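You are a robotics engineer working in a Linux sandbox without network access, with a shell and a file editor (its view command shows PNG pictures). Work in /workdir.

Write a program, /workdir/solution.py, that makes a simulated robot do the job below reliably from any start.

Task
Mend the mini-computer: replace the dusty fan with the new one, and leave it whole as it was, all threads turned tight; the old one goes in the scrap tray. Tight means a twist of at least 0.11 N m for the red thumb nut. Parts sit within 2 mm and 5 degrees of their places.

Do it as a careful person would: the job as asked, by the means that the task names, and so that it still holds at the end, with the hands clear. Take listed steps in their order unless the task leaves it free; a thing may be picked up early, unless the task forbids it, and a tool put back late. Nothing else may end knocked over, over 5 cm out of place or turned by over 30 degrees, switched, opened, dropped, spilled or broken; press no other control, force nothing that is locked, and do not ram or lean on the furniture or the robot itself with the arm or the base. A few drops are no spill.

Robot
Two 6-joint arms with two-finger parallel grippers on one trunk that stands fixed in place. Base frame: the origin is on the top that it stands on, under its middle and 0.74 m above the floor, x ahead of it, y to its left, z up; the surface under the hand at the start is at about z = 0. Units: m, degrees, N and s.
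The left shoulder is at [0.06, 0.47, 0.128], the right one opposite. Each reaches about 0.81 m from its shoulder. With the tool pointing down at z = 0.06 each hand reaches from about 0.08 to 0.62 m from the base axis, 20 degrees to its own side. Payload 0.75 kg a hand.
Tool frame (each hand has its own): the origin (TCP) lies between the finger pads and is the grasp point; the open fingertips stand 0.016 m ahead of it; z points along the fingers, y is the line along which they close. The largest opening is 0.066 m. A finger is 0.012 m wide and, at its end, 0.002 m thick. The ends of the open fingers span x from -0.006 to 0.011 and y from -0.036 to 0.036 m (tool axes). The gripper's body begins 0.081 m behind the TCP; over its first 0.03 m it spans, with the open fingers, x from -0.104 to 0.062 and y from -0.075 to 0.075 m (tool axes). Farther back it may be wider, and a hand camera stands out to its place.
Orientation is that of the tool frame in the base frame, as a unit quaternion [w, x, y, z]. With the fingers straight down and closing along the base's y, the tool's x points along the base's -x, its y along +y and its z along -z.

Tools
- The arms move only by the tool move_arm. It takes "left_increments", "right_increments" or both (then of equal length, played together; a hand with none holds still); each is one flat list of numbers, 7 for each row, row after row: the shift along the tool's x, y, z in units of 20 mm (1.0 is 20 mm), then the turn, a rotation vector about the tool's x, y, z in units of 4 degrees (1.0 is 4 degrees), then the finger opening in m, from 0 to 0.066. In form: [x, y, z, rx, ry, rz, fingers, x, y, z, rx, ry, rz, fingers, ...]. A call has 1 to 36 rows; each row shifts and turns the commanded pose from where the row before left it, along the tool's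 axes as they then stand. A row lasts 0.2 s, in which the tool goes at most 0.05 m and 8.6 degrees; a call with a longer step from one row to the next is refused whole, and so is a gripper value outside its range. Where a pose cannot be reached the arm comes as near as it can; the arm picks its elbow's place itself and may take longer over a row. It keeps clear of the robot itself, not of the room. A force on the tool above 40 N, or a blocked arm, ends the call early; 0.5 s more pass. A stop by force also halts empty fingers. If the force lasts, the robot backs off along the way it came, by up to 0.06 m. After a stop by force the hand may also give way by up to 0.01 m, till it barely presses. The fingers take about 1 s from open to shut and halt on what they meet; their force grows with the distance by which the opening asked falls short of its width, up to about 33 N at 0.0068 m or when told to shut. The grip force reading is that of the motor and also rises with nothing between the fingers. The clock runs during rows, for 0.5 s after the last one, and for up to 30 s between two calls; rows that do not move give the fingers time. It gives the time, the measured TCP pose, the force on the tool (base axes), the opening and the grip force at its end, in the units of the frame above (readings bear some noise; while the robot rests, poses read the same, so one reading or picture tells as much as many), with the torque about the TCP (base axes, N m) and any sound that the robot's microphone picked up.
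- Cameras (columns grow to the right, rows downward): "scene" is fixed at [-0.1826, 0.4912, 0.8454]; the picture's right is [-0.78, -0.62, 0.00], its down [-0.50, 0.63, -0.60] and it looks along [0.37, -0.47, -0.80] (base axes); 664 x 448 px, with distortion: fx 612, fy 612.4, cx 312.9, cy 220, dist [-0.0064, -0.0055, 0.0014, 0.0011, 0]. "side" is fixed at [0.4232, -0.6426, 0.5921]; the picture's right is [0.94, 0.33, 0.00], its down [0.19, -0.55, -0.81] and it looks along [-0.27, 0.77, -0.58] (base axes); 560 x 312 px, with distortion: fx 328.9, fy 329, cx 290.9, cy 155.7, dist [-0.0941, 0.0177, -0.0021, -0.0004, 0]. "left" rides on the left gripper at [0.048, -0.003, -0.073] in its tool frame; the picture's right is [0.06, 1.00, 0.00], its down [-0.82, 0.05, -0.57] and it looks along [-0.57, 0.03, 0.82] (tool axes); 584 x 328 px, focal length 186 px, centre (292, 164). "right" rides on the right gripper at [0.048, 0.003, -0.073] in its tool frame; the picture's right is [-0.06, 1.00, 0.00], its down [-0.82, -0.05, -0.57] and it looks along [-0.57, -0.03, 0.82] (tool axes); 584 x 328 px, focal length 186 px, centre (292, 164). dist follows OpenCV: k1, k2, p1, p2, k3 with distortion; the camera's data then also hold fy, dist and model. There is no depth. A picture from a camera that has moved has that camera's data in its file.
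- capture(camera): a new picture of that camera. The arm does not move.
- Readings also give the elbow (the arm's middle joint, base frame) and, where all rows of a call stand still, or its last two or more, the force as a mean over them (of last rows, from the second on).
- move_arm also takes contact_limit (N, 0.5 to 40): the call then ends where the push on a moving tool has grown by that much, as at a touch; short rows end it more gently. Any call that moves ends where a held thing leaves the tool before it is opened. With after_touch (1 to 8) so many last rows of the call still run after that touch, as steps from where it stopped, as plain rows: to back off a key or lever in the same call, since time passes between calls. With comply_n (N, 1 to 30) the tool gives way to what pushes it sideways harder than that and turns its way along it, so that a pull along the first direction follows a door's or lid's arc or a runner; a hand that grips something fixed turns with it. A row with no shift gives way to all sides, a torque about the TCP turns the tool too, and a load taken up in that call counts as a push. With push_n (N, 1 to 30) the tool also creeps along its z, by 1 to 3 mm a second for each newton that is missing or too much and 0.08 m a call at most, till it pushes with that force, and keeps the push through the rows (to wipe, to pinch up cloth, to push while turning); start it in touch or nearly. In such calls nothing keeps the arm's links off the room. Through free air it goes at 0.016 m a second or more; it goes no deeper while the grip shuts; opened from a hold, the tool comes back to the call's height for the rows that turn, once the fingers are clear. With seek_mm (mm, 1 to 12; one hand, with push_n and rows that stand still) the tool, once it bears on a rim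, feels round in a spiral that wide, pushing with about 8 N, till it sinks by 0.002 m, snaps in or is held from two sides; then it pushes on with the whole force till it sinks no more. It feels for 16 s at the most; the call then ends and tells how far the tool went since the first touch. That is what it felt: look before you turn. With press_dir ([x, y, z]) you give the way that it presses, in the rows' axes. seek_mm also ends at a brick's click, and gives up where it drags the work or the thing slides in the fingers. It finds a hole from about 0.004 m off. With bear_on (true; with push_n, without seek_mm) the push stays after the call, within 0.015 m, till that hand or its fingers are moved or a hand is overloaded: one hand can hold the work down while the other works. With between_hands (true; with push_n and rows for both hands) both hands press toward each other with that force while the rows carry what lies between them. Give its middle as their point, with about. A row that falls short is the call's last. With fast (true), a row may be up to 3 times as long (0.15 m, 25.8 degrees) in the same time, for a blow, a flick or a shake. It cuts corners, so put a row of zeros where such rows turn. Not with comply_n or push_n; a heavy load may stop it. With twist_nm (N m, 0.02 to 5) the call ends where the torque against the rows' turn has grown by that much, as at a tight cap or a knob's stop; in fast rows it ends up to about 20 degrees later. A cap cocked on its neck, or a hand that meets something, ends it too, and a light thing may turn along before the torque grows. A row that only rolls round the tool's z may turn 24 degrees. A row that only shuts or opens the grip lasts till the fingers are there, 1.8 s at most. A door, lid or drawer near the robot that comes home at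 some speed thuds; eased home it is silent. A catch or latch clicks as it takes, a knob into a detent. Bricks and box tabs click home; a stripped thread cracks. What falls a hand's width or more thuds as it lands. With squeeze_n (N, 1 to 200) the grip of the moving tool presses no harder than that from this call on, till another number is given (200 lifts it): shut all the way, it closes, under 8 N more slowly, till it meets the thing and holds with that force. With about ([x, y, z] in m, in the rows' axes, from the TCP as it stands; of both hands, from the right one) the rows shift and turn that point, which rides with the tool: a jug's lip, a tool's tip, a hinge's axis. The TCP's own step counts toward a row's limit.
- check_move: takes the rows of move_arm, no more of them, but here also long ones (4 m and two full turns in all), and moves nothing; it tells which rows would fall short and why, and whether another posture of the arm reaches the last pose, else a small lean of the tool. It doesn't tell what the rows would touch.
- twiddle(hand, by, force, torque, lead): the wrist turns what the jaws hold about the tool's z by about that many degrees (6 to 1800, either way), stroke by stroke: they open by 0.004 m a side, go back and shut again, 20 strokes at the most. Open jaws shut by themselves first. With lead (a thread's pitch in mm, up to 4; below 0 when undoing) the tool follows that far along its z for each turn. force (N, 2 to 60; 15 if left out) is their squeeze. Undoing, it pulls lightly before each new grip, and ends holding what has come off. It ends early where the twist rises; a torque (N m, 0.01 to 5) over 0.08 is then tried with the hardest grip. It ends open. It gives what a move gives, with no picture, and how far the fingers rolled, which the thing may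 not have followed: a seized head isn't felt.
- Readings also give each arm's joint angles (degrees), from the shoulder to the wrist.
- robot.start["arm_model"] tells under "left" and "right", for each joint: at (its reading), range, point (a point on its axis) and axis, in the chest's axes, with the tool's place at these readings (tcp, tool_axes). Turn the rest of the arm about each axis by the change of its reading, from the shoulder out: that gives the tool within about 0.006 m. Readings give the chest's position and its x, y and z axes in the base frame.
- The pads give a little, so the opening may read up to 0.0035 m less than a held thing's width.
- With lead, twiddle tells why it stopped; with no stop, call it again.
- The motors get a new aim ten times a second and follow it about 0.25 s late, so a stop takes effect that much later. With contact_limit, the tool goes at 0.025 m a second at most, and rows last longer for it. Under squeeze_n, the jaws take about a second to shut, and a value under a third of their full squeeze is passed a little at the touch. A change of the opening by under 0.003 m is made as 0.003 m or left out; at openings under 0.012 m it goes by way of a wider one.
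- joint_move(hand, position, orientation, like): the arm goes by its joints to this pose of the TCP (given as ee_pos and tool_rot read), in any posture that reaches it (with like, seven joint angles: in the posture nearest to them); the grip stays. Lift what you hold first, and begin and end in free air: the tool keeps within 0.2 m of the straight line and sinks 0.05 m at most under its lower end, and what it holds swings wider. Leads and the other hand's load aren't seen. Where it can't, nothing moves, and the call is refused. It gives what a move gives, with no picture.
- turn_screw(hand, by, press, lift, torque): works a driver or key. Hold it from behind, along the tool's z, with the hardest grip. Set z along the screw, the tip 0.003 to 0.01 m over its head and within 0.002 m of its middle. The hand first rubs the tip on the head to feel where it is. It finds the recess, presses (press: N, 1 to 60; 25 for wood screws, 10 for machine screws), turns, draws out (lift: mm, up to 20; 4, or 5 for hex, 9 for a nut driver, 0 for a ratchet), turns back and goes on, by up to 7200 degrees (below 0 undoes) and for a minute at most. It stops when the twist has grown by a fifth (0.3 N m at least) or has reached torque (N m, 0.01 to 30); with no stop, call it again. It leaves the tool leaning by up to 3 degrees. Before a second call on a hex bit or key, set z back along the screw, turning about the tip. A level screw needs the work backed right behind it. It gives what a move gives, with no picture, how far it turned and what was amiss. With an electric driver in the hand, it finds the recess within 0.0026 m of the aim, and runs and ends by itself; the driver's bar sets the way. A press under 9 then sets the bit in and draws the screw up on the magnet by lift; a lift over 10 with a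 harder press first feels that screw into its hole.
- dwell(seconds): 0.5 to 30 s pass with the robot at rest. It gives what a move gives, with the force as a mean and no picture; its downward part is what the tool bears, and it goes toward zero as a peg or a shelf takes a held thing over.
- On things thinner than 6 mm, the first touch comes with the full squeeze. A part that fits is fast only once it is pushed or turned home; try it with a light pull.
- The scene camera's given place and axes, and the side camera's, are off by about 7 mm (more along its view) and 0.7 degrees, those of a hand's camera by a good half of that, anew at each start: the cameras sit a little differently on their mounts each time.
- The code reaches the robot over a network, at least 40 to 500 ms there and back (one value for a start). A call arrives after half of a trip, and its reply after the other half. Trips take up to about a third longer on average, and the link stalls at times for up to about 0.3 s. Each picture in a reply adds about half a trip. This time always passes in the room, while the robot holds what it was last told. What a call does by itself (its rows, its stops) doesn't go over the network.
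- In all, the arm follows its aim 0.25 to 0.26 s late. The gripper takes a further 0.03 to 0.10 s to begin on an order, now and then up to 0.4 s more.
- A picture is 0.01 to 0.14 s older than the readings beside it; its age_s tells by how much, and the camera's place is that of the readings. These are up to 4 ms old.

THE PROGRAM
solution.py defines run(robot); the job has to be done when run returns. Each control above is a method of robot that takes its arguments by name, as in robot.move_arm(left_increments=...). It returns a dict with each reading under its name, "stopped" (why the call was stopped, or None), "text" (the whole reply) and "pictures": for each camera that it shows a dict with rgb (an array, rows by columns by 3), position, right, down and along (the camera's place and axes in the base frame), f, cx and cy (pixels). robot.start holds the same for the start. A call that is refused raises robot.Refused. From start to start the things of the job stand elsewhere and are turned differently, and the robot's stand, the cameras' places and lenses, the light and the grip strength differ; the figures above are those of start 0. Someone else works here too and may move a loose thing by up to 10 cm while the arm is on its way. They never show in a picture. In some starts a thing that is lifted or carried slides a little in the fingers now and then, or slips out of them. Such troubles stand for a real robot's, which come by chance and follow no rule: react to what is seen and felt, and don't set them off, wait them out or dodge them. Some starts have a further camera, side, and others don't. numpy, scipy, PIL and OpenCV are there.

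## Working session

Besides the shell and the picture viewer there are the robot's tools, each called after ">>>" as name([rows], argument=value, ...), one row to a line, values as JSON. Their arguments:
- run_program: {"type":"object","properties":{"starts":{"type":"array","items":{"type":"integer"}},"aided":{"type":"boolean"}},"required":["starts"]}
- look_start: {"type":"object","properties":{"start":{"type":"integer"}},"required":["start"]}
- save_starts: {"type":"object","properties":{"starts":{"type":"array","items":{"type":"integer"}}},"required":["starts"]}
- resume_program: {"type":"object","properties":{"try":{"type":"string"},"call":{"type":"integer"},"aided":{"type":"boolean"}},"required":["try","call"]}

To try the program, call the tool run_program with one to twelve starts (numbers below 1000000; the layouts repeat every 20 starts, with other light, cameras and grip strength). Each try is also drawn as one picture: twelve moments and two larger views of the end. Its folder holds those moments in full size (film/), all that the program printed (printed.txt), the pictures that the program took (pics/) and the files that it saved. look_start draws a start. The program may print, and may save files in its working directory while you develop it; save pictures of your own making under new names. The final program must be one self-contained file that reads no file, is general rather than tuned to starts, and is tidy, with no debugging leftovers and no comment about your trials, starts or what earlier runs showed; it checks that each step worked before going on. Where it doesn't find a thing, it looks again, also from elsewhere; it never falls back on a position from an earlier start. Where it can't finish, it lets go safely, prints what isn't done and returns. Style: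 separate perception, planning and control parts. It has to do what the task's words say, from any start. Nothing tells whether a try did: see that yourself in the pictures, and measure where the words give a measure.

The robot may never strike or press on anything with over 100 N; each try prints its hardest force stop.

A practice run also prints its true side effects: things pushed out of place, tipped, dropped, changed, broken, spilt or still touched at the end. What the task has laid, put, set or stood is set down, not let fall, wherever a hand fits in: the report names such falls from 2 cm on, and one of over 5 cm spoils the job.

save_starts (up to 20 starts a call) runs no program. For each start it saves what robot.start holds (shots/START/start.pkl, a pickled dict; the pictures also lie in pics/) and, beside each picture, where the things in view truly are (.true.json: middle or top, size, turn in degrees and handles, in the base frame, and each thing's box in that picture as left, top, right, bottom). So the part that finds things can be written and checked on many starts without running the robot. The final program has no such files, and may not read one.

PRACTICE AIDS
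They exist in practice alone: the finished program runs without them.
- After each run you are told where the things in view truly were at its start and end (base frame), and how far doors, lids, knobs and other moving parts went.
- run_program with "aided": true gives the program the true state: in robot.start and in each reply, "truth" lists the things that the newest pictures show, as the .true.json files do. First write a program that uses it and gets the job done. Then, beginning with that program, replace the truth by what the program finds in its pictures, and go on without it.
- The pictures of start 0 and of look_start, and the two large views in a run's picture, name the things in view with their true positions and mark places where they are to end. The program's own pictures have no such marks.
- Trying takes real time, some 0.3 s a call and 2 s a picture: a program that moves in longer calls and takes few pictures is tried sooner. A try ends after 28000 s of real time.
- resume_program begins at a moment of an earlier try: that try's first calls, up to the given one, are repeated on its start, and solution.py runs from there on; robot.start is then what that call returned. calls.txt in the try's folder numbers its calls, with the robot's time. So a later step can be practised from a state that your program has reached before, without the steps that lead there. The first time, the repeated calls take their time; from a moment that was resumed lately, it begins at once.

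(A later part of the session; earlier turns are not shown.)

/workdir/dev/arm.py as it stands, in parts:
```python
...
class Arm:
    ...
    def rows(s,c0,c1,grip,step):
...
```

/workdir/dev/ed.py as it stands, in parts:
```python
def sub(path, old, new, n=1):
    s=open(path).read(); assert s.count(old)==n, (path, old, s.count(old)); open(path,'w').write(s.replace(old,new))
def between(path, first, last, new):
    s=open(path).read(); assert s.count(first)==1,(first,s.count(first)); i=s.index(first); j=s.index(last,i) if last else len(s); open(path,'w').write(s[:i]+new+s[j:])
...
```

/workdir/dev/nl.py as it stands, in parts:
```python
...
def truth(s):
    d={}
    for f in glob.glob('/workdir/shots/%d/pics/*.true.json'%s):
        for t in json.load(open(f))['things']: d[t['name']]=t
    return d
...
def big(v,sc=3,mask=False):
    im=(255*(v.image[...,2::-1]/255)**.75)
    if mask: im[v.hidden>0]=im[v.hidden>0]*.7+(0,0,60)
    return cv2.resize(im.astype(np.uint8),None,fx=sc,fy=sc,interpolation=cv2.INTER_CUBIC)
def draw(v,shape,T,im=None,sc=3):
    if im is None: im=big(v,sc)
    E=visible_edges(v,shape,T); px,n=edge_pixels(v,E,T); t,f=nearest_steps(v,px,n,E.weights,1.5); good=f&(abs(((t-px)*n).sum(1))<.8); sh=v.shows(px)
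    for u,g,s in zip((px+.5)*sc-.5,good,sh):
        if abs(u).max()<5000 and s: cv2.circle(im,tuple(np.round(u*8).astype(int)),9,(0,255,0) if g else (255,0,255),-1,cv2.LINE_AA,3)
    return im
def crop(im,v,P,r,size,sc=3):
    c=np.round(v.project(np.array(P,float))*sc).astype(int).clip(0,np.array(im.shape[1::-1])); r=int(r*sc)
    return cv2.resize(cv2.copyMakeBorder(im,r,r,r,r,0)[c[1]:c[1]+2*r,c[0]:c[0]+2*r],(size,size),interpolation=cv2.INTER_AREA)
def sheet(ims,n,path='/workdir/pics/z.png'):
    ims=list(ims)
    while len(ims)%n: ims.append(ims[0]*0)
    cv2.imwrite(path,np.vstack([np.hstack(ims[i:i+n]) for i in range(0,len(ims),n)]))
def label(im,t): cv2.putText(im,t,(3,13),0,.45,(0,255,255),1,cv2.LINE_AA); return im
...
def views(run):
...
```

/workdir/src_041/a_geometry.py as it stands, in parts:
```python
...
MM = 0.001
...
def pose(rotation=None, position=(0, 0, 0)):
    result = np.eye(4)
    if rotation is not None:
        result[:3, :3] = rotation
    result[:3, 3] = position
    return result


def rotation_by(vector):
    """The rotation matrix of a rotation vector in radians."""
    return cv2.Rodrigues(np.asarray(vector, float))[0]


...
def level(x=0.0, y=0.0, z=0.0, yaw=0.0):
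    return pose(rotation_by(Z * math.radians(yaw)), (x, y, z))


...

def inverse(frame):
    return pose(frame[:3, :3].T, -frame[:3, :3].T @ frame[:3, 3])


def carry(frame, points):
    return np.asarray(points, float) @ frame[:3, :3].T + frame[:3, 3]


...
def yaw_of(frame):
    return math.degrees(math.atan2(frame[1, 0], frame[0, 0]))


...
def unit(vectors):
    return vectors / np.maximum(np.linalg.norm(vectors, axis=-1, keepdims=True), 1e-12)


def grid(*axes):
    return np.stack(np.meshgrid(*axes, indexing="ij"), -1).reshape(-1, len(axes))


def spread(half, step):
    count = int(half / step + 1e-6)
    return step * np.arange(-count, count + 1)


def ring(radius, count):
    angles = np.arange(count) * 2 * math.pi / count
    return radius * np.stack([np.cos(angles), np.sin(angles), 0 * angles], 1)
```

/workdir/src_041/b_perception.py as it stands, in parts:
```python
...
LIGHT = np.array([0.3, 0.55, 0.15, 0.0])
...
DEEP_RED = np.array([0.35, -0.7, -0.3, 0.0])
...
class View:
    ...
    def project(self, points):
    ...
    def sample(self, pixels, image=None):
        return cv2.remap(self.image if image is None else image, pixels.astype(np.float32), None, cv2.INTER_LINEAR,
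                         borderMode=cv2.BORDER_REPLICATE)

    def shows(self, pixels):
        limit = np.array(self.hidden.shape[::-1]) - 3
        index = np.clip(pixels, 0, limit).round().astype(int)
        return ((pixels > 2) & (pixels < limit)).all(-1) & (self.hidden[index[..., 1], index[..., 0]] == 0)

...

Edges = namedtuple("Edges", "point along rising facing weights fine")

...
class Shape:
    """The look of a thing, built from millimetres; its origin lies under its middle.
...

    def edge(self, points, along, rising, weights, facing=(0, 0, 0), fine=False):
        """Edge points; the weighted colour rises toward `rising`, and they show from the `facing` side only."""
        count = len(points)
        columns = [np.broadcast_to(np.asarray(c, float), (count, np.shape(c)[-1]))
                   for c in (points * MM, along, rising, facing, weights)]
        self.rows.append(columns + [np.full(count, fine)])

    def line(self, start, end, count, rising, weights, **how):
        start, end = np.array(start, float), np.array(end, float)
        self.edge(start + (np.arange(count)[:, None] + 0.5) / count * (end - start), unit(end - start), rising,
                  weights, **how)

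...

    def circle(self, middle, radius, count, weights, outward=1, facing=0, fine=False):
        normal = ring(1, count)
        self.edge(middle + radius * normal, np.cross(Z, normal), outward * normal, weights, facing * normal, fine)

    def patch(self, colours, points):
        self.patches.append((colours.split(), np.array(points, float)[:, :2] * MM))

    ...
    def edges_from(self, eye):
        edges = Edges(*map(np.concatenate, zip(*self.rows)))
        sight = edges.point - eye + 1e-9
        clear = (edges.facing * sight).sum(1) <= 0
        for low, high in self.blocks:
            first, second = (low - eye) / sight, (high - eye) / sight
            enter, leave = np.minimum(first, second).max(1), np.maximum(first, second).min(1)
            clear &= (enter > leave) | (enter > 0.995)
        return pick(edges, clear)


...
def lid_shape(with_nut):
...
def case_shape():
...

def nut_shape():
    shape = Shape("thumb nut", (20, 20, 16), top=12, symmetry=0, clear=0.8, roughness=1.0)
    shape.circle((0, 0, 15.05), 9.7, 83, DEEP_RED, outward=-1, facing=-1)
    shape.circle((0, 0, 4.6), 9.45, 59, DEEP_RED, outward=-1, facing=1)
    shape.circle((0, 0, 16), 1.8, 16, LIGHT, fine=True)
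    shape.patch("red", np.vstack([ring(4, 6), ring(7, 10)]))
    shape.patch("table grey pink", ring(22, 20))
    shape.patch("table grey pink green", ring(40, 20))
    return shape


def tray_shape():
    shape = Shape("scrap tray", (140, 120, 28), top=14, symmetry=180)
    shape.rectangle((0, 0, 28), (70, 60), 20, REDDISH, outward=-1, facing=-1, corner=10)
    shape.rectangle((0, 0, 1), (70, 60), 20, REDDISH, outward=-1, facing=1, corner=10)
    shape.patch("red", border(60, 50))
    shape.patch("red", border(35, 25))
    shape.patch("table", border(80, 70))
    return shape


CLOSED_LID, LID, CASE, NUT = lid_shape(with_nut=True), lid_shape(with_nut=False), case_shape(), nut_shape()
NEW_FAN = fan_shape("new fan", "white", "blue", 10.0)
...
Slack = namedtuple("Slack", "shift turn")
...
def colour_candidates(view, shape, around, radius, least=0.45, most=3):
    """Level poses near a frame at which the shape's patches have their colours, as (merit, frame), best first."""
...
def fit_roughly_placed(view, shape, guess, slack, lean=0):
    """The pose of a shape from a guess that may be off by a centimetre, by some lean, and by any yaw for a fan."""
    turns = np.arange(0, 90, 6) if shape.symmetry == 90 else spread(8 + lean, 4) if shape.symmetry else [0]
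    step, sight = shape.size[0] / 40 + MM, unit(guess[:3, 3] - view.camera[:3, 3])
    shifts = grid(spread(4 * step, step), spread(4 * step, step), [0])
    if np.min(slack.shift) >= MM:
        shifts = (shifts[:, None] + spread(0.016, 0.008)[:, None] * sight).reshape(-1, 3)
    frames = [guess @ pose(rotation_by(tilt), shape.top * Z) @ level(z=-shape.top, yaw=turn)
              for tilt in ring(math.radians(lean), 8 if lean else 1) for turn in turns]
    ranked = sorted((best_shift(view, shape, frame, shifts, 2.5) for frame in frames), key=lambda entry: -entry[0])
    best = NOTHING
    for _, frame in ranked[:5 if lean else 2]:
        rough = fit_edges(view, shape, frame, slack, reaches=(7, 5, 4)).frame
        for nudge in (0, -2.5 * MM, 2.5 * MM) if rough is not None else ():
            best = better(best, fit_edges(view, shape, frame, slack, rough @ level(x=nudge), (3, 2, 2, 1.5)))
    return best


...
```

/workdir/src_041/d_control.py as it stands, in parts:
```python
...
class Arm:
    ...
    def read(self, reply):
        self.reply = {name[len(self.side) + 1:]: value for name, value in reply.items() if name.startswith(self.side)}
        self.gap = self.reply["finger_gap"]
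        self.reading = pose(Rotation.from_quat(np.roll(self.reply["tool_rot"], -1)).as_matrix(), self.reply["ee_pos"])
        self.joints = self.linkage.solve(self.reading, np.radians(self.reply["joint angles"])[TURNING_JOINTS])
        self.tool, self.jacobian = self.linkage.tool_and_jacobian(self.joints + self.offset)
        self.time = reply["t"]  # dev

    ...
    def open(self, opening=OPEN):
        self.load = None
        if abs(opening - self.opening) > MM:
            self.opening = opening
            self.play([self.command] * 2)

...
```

View /workdir/pics/z.png

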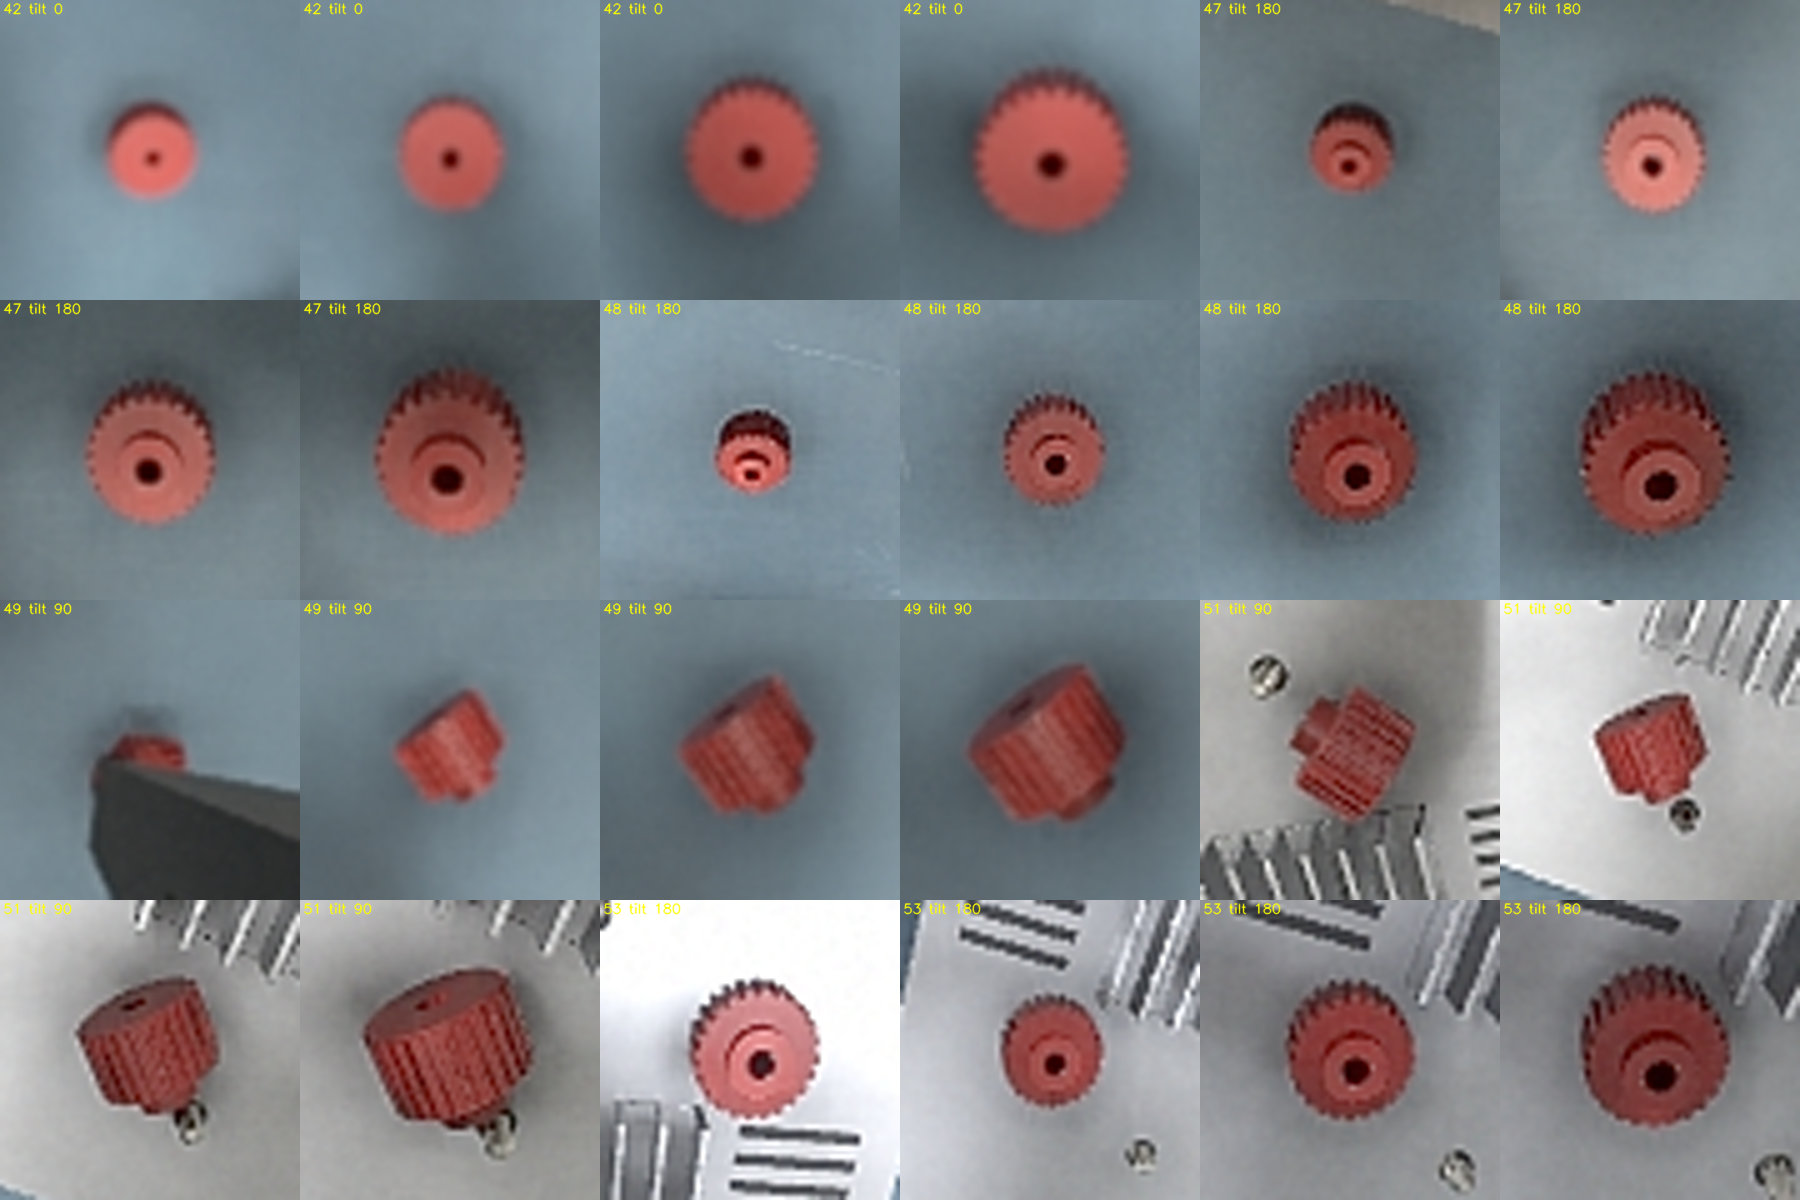

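```bash
cd /workdir && cat dev/ed.py && python3 - <<'EOF'
exec(open('/workdir/dev/ed.py').read())
sub(B,'Edges = namedtuple("Edges", "point along rising facing weights fine")','Edges = namedtuple("Edges", "point along rising facing end weights fine")')
between(B,'    def edge(self, points','    def line(self','''    def edge(self, points, along, rising, weights, facing=(0, 0, 0), end=0, fine=False):
        """Edge points; the weighted colour rises toward `rising`.

        They show from the `facing` side only, and from above only or below only if `end` is 1 or -1.
        """
        count = len(points)
        columns = [np.broadcast_to(np.asarray(c, float), (count, np.shape(c)[-1]))
                   for c in (points * MM, along, rising, facing, end * Z, weights)]
        self.rows.append(columns + [np.full(count, fine)])

''')
between(B,'    def circle(self','    def patch(self','''    def circle(self, middle, radius, count, weights, outward=1, facing=0, upward=0.0, **how):
        normal = ring(1, count)
        self.edge(middle + radius * normal, np.cross(Z, normal), outward * normal, weights,
                  facing * normal + upward * Z, **how)

    def move_edges(self, frame):
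        for row in self.rows:
            row[:5] = [carry(frame, row[0])] + [ways @ frame[:3, :3].T for ways in row[1:5]]

''')
sub(B,'clear = (edges.facing * sight).sum(1) <= 0','clear = ((edges.facing * sight).sum(1) <= 0) & ((edges.end * sight).sum(1) <= 0)')
between(B,'def nut_shape():','def tray_shape','''def nut_shape(tilt, middle):
    """The thumb nut, a knurled wheel on a narrow foot, tipped toward its x; the wheel's middle is at some height."""
    shape = Shape("thumb nut", (20, 20, 16), top=12, symmetry=360 if tilt % 180 else 0, clear=0.8, roughness=1.0)
    for end in (1, -1):
        shape.circle((0, 0, 15.05), 9.7, 83, DEEP_RED, outward=-1, facing=-end, end=end)
        shape.circle((0, 0, 4.6), 9.45, 59, DEEP_RED, outward=-1, facing=end, end=end)
        shape.circle((0, 0, 0), 4.5, 36, DEEP_RED, outward=-1, facing=end, upward=-1.3 * end, end=end)
        shape.circle((0, 0, 8 + 8 * end), 1.8, 16, LIGHT, end=end, fine=True)
    shape.move_edges(pitched(tilt, middle * MM) @ level(z=-0.010))
    shape.patch("red", np.vstack([ring(4, 6), ring(7, 10)]))
    shape.patch("table grey pink", ring(22, 20))
    shape.patch("table grey pink green", ring(40, 20))
    return shape


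''')
sub(B,'CLOSED_LID, LID, CASE, NUT = lid_shape(with_nut=True), lid_shape(with_nut=False), case_shape(), nut_shape()',
'''CLOSED_LID, LID, CASE = lid_shape(with_nut=True), lid_shape(with_nut=False), case_shape()
NUTS = NUT, LEANING_NUT, LYING_NUT, UPTURNED_NUT = [nut_shape(*rest) for rest in ((0, 10), (38, 10.7), (90, 9.8), (180, 6))]''')
sub(A,'def inverse(frame):','''def pitched(angle, height):
    """A frame at some height whose z leans toward the x axis."""
    return pose(rotation_by(Y * math.radians(angle)), height * Z)


def inverse(frame):''')
sub(B,"turns = np.arange(0, 90, 6) if shape.symmetry == 90 else spread(8 + lean, 4) if shape.symmetry else [0]",
"turns = spread(8 + lean, 4) if shape.size[0] > 0.06 else np.arange(0, shape.symmetry or 1, 6)")
EOF
cat > dev/t61.py <<'EOF'
exec(open('/workdir/dev/nl.py').read())
UPRIGHT=Slack((10 * MM, 10 * MM, 0.2 * MM), (0.2, 0.2, 10))
ims=[]
for s in (42,45,47,48,49,51,53):
    vs=views('028_start%d'%s)[-4:]
    for v in vs:
        t=v.truth.get('red thumb nut')
        if t is None: continue
        t0=time.time(); res=[]
        for h in (0,.05):
            for m,g in colour_candidates(v,NUT,level(*t['centre'][:2],h),.13)[:1]:
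                for k,sh in enumerate(NUTS):
                    f=fit_roughly_placed(v,sh,g,UPRIGHT); res.append((f.share,f.count,k,h,f.frame))
        if not res: print(s,'none'); continue
        b=max(res,key=lambda r:r[0]*min(r[1],100))
        print(s,t['tilt'],t['centre'][2],'->',b[2],b[3],' '.join('%.2f/%d'%r[:2] for r in res),'%.1fs'%(time.time()-t0))
        ims.append(label(crop(draw(v,NUTS[b[2]],b[4],sc=5),v,b[4][:3,3]+Z*.01,28,280,5),'%d tilt %s -> %d'%(s,t['tilt'],b[2])))
sheet(ims,7)
EOF
python3 dev/t61.py
```

```text
def sub(path, old, new, n=1):
    s=open(path).read(); assert s.count(old)==n, (path, old, s.count(old)); open(path,'w').write(s.replace(old,new))
def between(path, first, last, new):
    s=open(path).read(); assert s.count(first)==1,(first,s.count(first)); i=s.index(first); j=s.index(last,i) if last else len(s); open(path,'w').write(s[:i]+new+s[j:])
A,B,C,D,E=['/workdir/src/%s.py'%n for n in ('a_geometry','b_perception','c_planning','d_control','e_job')]
42 0 0.008 -> 0 0 1.00/88 0.83/74 0.86/84 0.93/81 0.41/36 0.59/52 0.52/53 0.55/47 0.7s
42 0 0.008 -> 0 0 1.00/90 0.82/72 0.67/69 1.00/84 0.36/32 0.44/39 0.43/44 0.40/34 0.7s
42 0 0.008 -> 0 0 1.00/88 0.82/73 0.63/64 0.92/78 0.20/18 0.25/22 0.31/31 0.16/14 0.7s
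42 0 0.008 -> 0 0 0.98/87 0.82/72 0.55/56 0.83/71 0.17/15 0.27/24 0.20/19 0.20/17 0.7s
45 0 0.008 -> 2 0 0.50/44 0.53/47 0.60/61 0.57/50 0.56/49 0.60/53 0.50/51 0.59/51 0.7s
45 0 0.008 -> 3 0 0.71/63 0.70/62 0.55/57 0.76/65 0.22/20 0.47/41 0.40/40 0.42/36 0.7s
45 0 0.008 -> 0 0 0.82/72 0.64/57 0.50/51 0.81/70 0.18/16 0.20/18 0.31/31 0.23/20 0.7s
45 0 0.008 -> 0 0 0.83/73 0.65/57 0.50/50 0.78/67 0.23/21 0.28/25 0.30/29 0.20/17 0.7s
47 180 0.008 -> 3 0 0.94/83 0.98/87 0.87/85 1.00/86 0.49/43 0.44/39 0.52/51 0.50/43 0.7s
47 180 0.008 -> 0 0 1.00/89 0.82/73 0.57/58 1.00/85 0.37/33 0.49/43 0.46/46 0.50/42 0.7s
47 180 0.008 -> 3 0 0.97/86 0.77/68 0.67/68 1.00/85 0.26/23 0.30/26 0.27/27 0.20/17 0.7s
47 180 0.008 -> 3 0 0.90/80 0.73/64 0.54/54 1.00/86 0.21/19 0.26/23 0.27/21 0.15/13 0.7s
48 180 0.008 -> 3 0 0.84/74 0.97/85 0.93/81 1.00/87 0.57/50 0.60/53 0.46/46 0.59/51 0.8s
48 180 0.008 -> 0 0 1.00/88 0.92/82 0.71/72 1.00/85 0.39/35 0.52/46 0.48/49 0.33/28 0.8s
48 180 0.008 -> 3 0 0.93/82 0.93/83 0.72/72 1.00/86 0.25/22 0.33/29 0.34/35 0.33/28 0.8s
48 180 0.008 -> 3 0 0.89/78 0.87/78 0.65/64 1.00/86 0.21/18 0.27/24 0.24/23 0.18/14 0.8s
49 90 0.01 -> 2 0 0.50/15 0.80/24 0.83/40 0.70/21 0.57/17 0.91/29 0.67/29 0.73/22 0.8s
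49 90 0.01 -> 2 0 0.69/62 0.74/65 0.88/88 0.62/53 0.34/31 0.32/28 0.46/46 0.38/32 0.8s
49 90 0.01 -> 2 0 0.68/60 0.67/60 0.84/85 0.66/56 0.26/23 0.29/26 0.32/33 0.28/24 0.8s
49 90 0.01 -> 2 0 0.61/54 0.77/67 0.87/88 0.61/52 0.25/23 0.25/22 0.31/31 0.21/18 0.8s
51 90 0.06 -> 2 0.05 0.69/61 0.67/58 0.64/63 0.58/50 0.77/68 0.75/71 0.78/76 0.80/70 0.8s
51 90 0.06 -> 1 0.05 0.78/69 0.85/75 0.69/69 0.64/55 0.72/64 0.85/76 0.72/73 0.69/59 0.8s
51 90 0.06 -> 2 0.05 0.62/55 0.74/65 0.67/68 0.77/66 0.74/65 0.83/72 0.90/90 0.67/57 0.8s
51 90 0.06 -> 2 0.05 0.68/60 0.69/60 0.61/60 0.55/47 0.70/62 0.77/68 0.92/90 0.72/62 0.8s
53 180 0.058 -> 3 0.05 0.66/59 0.69/60 0.64/64 0.54/46 0.97/85 0.90/80 0.54/54 1.00/85 0.8s
53 180 0.058 -> 0 0.05 0.77/68 0.64/56 0.64/65 0.53/46 1.00/88 0.90/79 0.78/79 1.00/85 0.8s
53 180 0.058 -> 3 0.05 0.51/45 0.65/57 0.69/70 0.49/42 0.96/85 0.90/80 0.68/69 1.00/86 0.8s
53 180 0.058 -> 3 0.05 0.50/44 0.63/59 0.61/59 0.48/41 0.90/79 0.90/80 0.67/66 1.00/86 0.8s
```

View /workdir/pics/z.png

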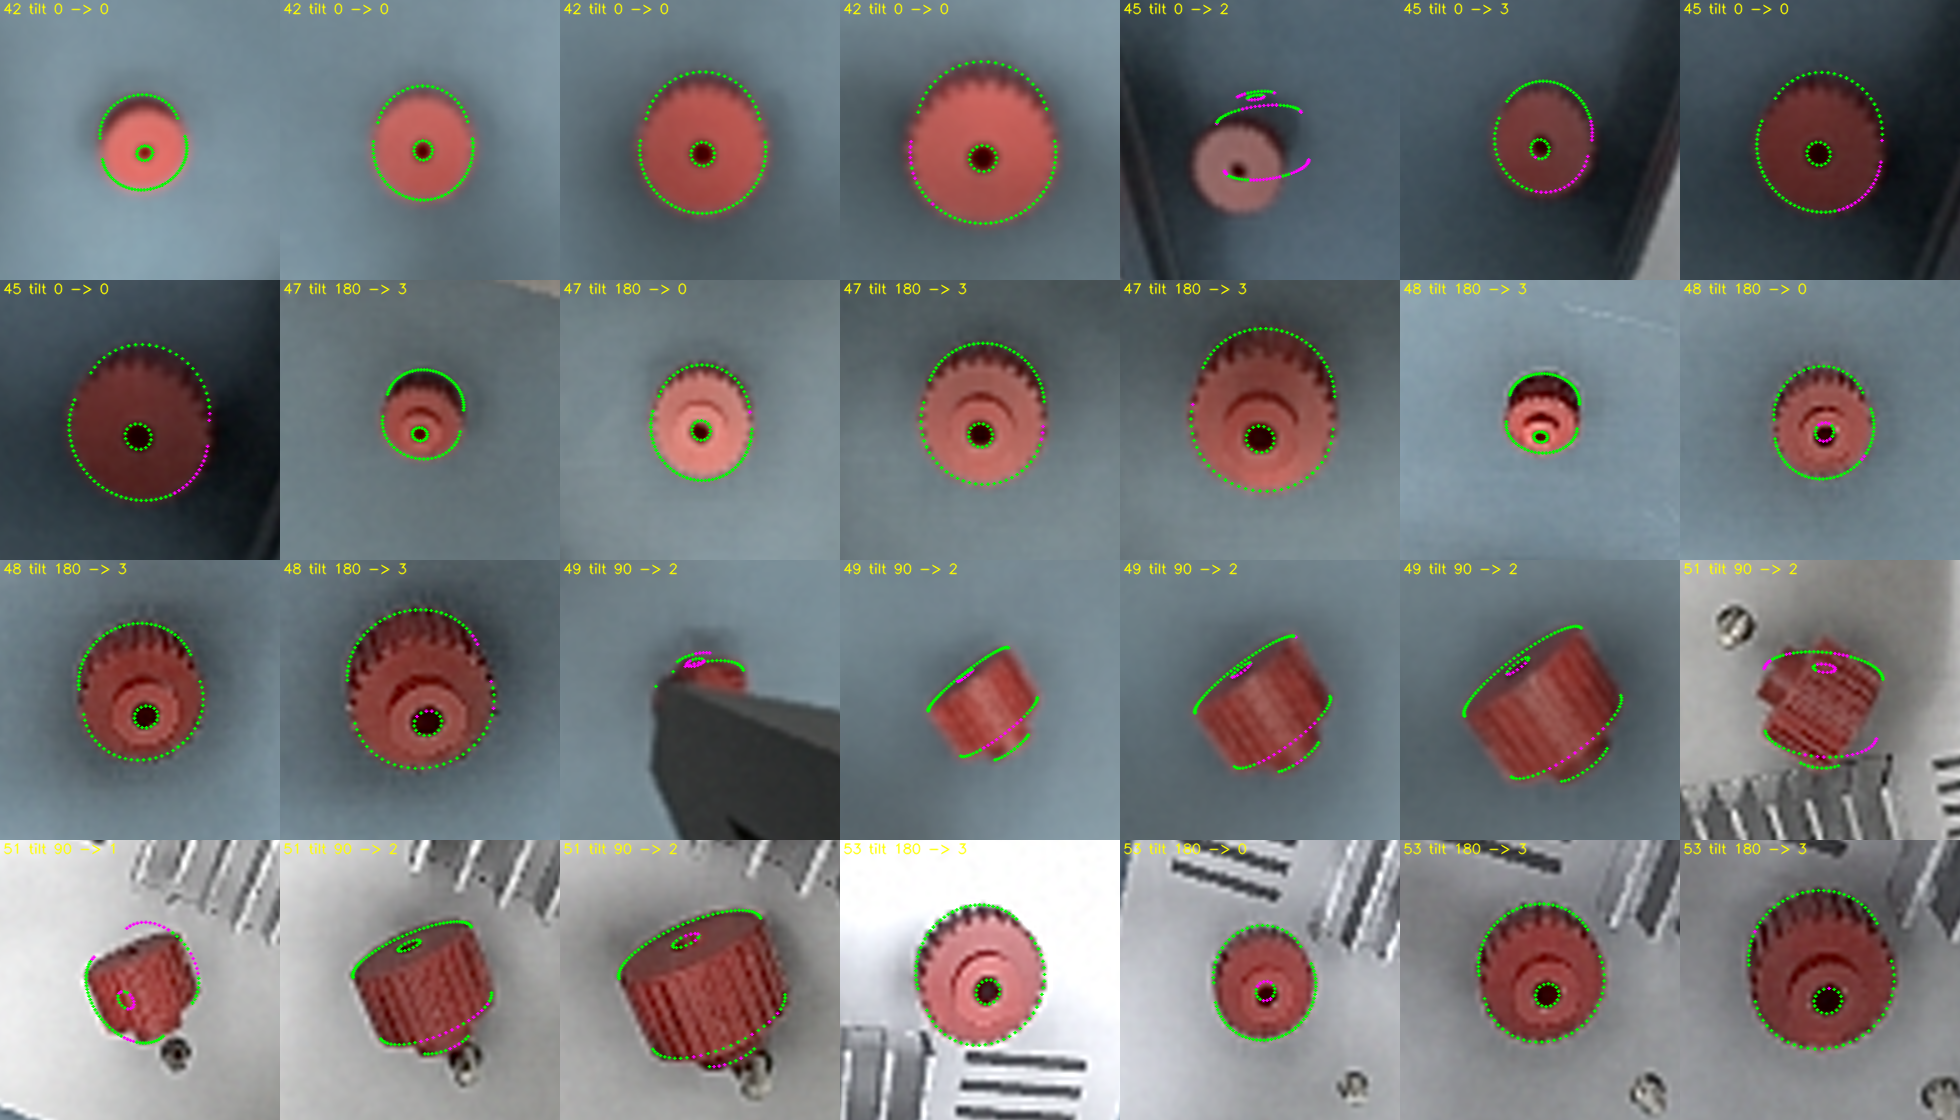

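```bash
cd /workdir && cp src/b_perception.py dev/b_edges_try.py && cp src_041/b_perception.py src/b_perception.py && cat > dev/reg.py <<'EOF'
NUT_RESTS = {0: 10 * MM, 38: 10.7 * MM, 90: 9.8 * MM, 180: 6 * MM}
NUT_SOLIDS = [np.vstack([ring(radius, 24) + z * Z for z in ends]) * MM for radius, ends in ((9.6, (-5.5, 5.5)), (4.5, (-10, 0)))]

def nut_at(view, place, detail=None):
    middle = view.project(carry(place, 0.010 * Z))
    scale = view.focal[0] / np.linalg.norm(carry(inverse(view.camera), .01*Z + place[:3, 3])[2]) * 0.4 * MM
    pixels = middle + scale * grid(spread(64, 1), spread(64, 1)).reshape(129, 129, 2)[..., ::-1]
    red, green = np.moveaxis(np.log(view.sample(pixels)[..., :2] + 8), -1, 0)
    redness = np.clip((red - green - 0.3) / 0.15, -1, 1) * view.shows(pixels)
    redness = redness.astype(np.float32)
    holes = np.tanh((cv2.GaussianBlur(red, (0, 0), 6) - cv2.GaussianBlur(red, (0, 0), 2)) / 0.6)
    best = {}
    for tilt, height in NUT_RESTS.items():
        for yaw in range(0, 360 if tilt % 180 else 1, 10):
            frame = place @ level(yaw=yaw) @ pitched(tilt, height)
            centre = view.project(frame[:3, 3])
            mask = np.zeros((89, 89), np.uint8)
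            for solid in NUT_SOLIDS:
                cv2.fillConvexPoly(mask, cv2.convexHull((8 * ((view.project(carry(frame, solid)) - centre) / scale + 44)).astype(np.int32)), 1, shift=3)
            inner = cv2.erode(mask, np.ones((9, 9), np.uint8)); outer = cv2.dilate(mask, np.ones((9, 9), np.uint8))
            kernel = (2.0 * mask - inner - outer).astype(np.float32)
            scores = cv2.matchTemplate(redness, kernel / abs(kernel).sum(), cv2.TM_CCORR)
            up = frame[:3, 2] @ unit(view.camera[:3, 3] - frame[:3, 3])
            x, y = ((view.project(carry(frame, Z * (0.006 if up > 0 else -0.010))) - centre) / scale + 44).round().astype(int)
            hole = holes[y:y + 41, x:x + 41]
            total = scores + HW * hole
            i, j = np.unravel_index(total.argmax(), total.shape)
            if tilt not in best or total[i, j] > best[tilt][0]:
                pixel = middle + scale * (np.array([j, i]) - 20)
                ray = view.camera[:3, :3] @ np.r_[(pixel - view.centre) / view.focal, 1]
                point = view.camera[:3, 3] + ray * (frame[2, 3] - view.camera[2, 3]) / ray[2]
                best[tilt] = (total[i, j], scores[i, j], hole[i, j], level(*point[:2], place[2, 3], yaw + yaw_of(place)))
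    return best
HW=0.3
def draw_nut(v,tilt,T,sc=5):
    im=big(v,sc); F=T@pitched(tilt,NUT_RESTS[tilt])
    for solid in NUT_SOLIDS:
        cv2.polylines(im,[cv2.convexHull(((v.project(carry(F,solid))+.5)*sc).astype(np.int32))],True,(0,255,0),1)
    up = F[:3, 2] @ unit(v.camera[:3, 3] - F[:3, 3])
    cv2.circle(im,tuple(((v.project(carry(F,Z*(.006 if up>0 else -.01)))+.5)*sc).astype(int)),3,(255,255,0),-1)
    return im
EOF
cat > dev/t62.py <<'EOF'
exec(open('/workdir/dev/nl.py').read()); exec(open('/workdir/dev/reg.py').read())
ims=[]
for s in (42,45,47,48,49,51,53):
    vs=views('028_start%d'%s)[-4:]
    for v in vs:
        t=v.truth.get('red thumb nut')
        if t is None: continue
        t0=time.time(); res=[]
        for h in (0,.05):
            for m,g in colour_candidates(v,NUT,level(*t['centre'][:2],h),.13)[:1]:
                for k,r in nut_at(v,g).items(): res.append((r[0],r[1],r[2],k,h,r[3]))
        if not res: print(s,'none'); continue
        b=max(res,key=lambda r:r[0])
        print(s,t['tilt'],t['centre'][2],'->',b[3],b[4],' '.join('%.2f(%.2f)'%(r[0],r[2]) for r in res),'%.1fs'%(time.time()-t0))
        ims.append(label(crop(draw_nut(v,b[3],b[5]),v,b[5][:3,3]+Z*.01,28,280,5),'%d tilt %s -> %d'%(s,t['tilt'],b[3])))
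sheet(ims,7)
EOF
python3 dev/t62.py
```

```text
42 0 0.008 -> 0 0 0.89(0.43) 0.82(-0.03) 0.82(0.19) 0.81(0.10) 0.29(-0.01) 0.44(0.38) 0.47(0.13) 0.43(0.38) 0.1s
42 0 0.008 -> 0 0 0.99(0.62) 0.70(-0.10) 0.65(0.05) 0.94(0.43) 0.30(0.30) 0.45(0.59) 0.46(0.23) 0.43(0.44) 0.1s
42 0 0.008 -> 0 0 1.02(0.65) 0.81(0.04) 0.68(0.13) 0.82(0.19) 0.27(0.65) 0.42(0.64) 0.46(0.32) 0.41(0.46) 0.1s
42 0 0.008 -> 0 0 1.03(0.81) 0.78(0.08) 0.72(0.19) 0.83(0.34) 0.33(0.27) 0.41(0.68) 0.46(0.35) 0.35(0.28) 0.1s
45 0 0.008 -> 0 0 0.85(0.63) 0.70(0.03) 0.68(0.29) 0.69(0.29) 0.33(0.55) 0.51(0.66) 0.54(0.38) 0.47(0.65) 0.1s
45 0 0.008 -> 0 0 1.01(0.71) 0.76(0.19) 0.66(0.07) 0.90(0.48) 0.40(0.54) 0.51(0.70) 0.55(0.46) 0.52(0.58) 0.1s
45 0 0.008 -> 0 0 1.03(0.79) 0.76(-0.05) 0.72(0.10) 0.94(0.64) 0.30(0.68) 0.46(0.69) 0.50(0.55) 0.44(0.63) 0.1s
45 0 0.008 -> 0 0 1.04(0.83) 0.79(-0.16) 0.72(0.12) 0.90(0.53) 0.31(0.16) 0.43(0.73) 0.49(0.46) 0.35(0.63) 0.1s
47 180 0.008 -> 90 0 0.84(0.64) 0.84(0.11) 0.88(0.49) 0.87(0.61) 0.33(0.12) 0.48(0.54) 0.55(0.55) 0.35(0.38) 0.1s
47 180 0.008 -> 180 0 1.08(0.87) 0.68(0.25) 0.71(0.25) 1.10(0.87) 0.32(0.81) 0.53(0.79) 0.46(0.30) 0.34(0.77) 0.1s
47 180 0.008 -> 180 0 1.01(0.90) 0.74(0.52) 0.82(0.31) 1.10(0.93) 0.33(0.85) 0.47(0.85) 0.44(0.32) 0.33(0.85) 0.1s
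47 180 0.008 -> 180 0 0.95(0.84) 0.78(0.58) 0.79(0.28) 1.11(0.92) 0.30(0.75) 0.42(0.72) 0.39(0.30) 0.31(0.75) 0.1s
48 180 0.008 -> 180 0 0.82(0.30) 0.92(0.59) 0.90(0.51) 1.01(0.68) 0.41(0.45) 0.48(0.50) 0.60(0.64) 0.37(0.38) 0.1s
48 180 0.008 -> 180 0 0.99(0.89) 0.73(0.60) 0.79(0.37) 1.06(0.90) 0.34(0.87) 0.57(0.87) 0.48(0.32) 0.39(0.81) 0.1s
48 180 0.008 -> 180 0 0.99(0.89) 0.85(0.71) 0.78(0.15) 1.09(0.91) 0.32(0.80) 0.46(0.80) 0.46(0.28) 0.33(0.22) 0.1s
48 180 0.008 -> 180 0 1.01(0.78) 0.92(0.73) 0.82(0.23) 1.15(0.92) 0.31(0.28) 0.41(0.73) 0.39(0.28) 0.30(0.31) 0.1s
49 90 0.01 -> 38 0 0.29(0.16) 0.35(0.22) 0.32(0.30) 0.27(0.09) 0.27(0.05) 0.34(0.20) 0.34(0.31) 0.25(-0.00) 0.1s
49 90 0.01 -> 90 0 0.56(-0.08) 0.57(-0.01) 0.90(0.26) 0.56(-0.08) 0.31(0.08) 0.39(0.32) 0.44(0.16) 0.33(0.13) 0.1s
49 90 0.01 -> 90 0 0.58(-0.07) 0.60(0.02) 0.94(0.34) 0.61(-0.04) 0.32(0.18) 0.35(0.22) 0.44(0.11) 0.32(0.15) 0.1s
49 90 0.01 -> 90 0 0.60(-0.07) 0.60(0.02) 0.98(0.40) 0.61(-0.04) 0.31(0.30) 0.37(0.36) 0.42(0.27) 0.29(0.13) 0.1s
51 90 0.06 -> 90 0.05 0.32(-0.02) 0.43(0.11) 0.39(0.02) 0.31(-0.06) 0.54(0.01) 0.58(0.01) 0.85(0.02) 0.59(-0.01) 0.1s
51 90 0.06 -> 90 0.05 0.37(-0.03) 0.46(-0.04) 0.51(0.38) 0.38(-0.04) 0.59(-0.05) 0.57(-0.10) 1.01(0.54) 0.60(-0.07) 0.1s
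51 90 0.06 -> 90 0.05 0.30(-0.02) 0.39(0.02) 0.45(0.43) 0.31(-0.04) 0.59(-0.08) 0.63(-0.01) 0.96(0.47) 0.59(-0.07) 0.1s
51 90 0.06 -> 90 0.05 0.29(0.14) 0.34(0.09) 0.39(0.30) 0.29(0.14) 0.62(-0.02) 0.70(0.07) 0.88(0.13) 0.62(-0.06) 0.1s
53 180 0.058 -> 180 0.05 0.51(0.81) 0.57(0.85) 0.50(0.64) 0.41(0.58) 0.86(0.90) 0.67(0.79) 0.85(0.63) 0.97(0.90) 0.1s
53 180 0.058 -> 180 0.05 0.50(0.80) 0.58(0.85) 0.45(0.85) 0.42(0.52) 0.98(0.86) 0.66(0.59) 0.79(0.37) 1.05(0.87) 0.1s
53 180 0.058 -> 180 0.05 0.46(0.78) 0.56(0.81) 0.44(0.49) 0.35(0.54) 0.97(0.84) 0.75(0.59) 0.83(0.33) 1.09(0.87) 0.1s
53 180 0.058 -> 180 0.05 0.49(0.88) 0.56(0.89) 0.42(0.45) 0.35(0.62) 0.95(0.86) 0.86(0.66) 0.84(0.32) 1.11(0.93) 0.1s
```

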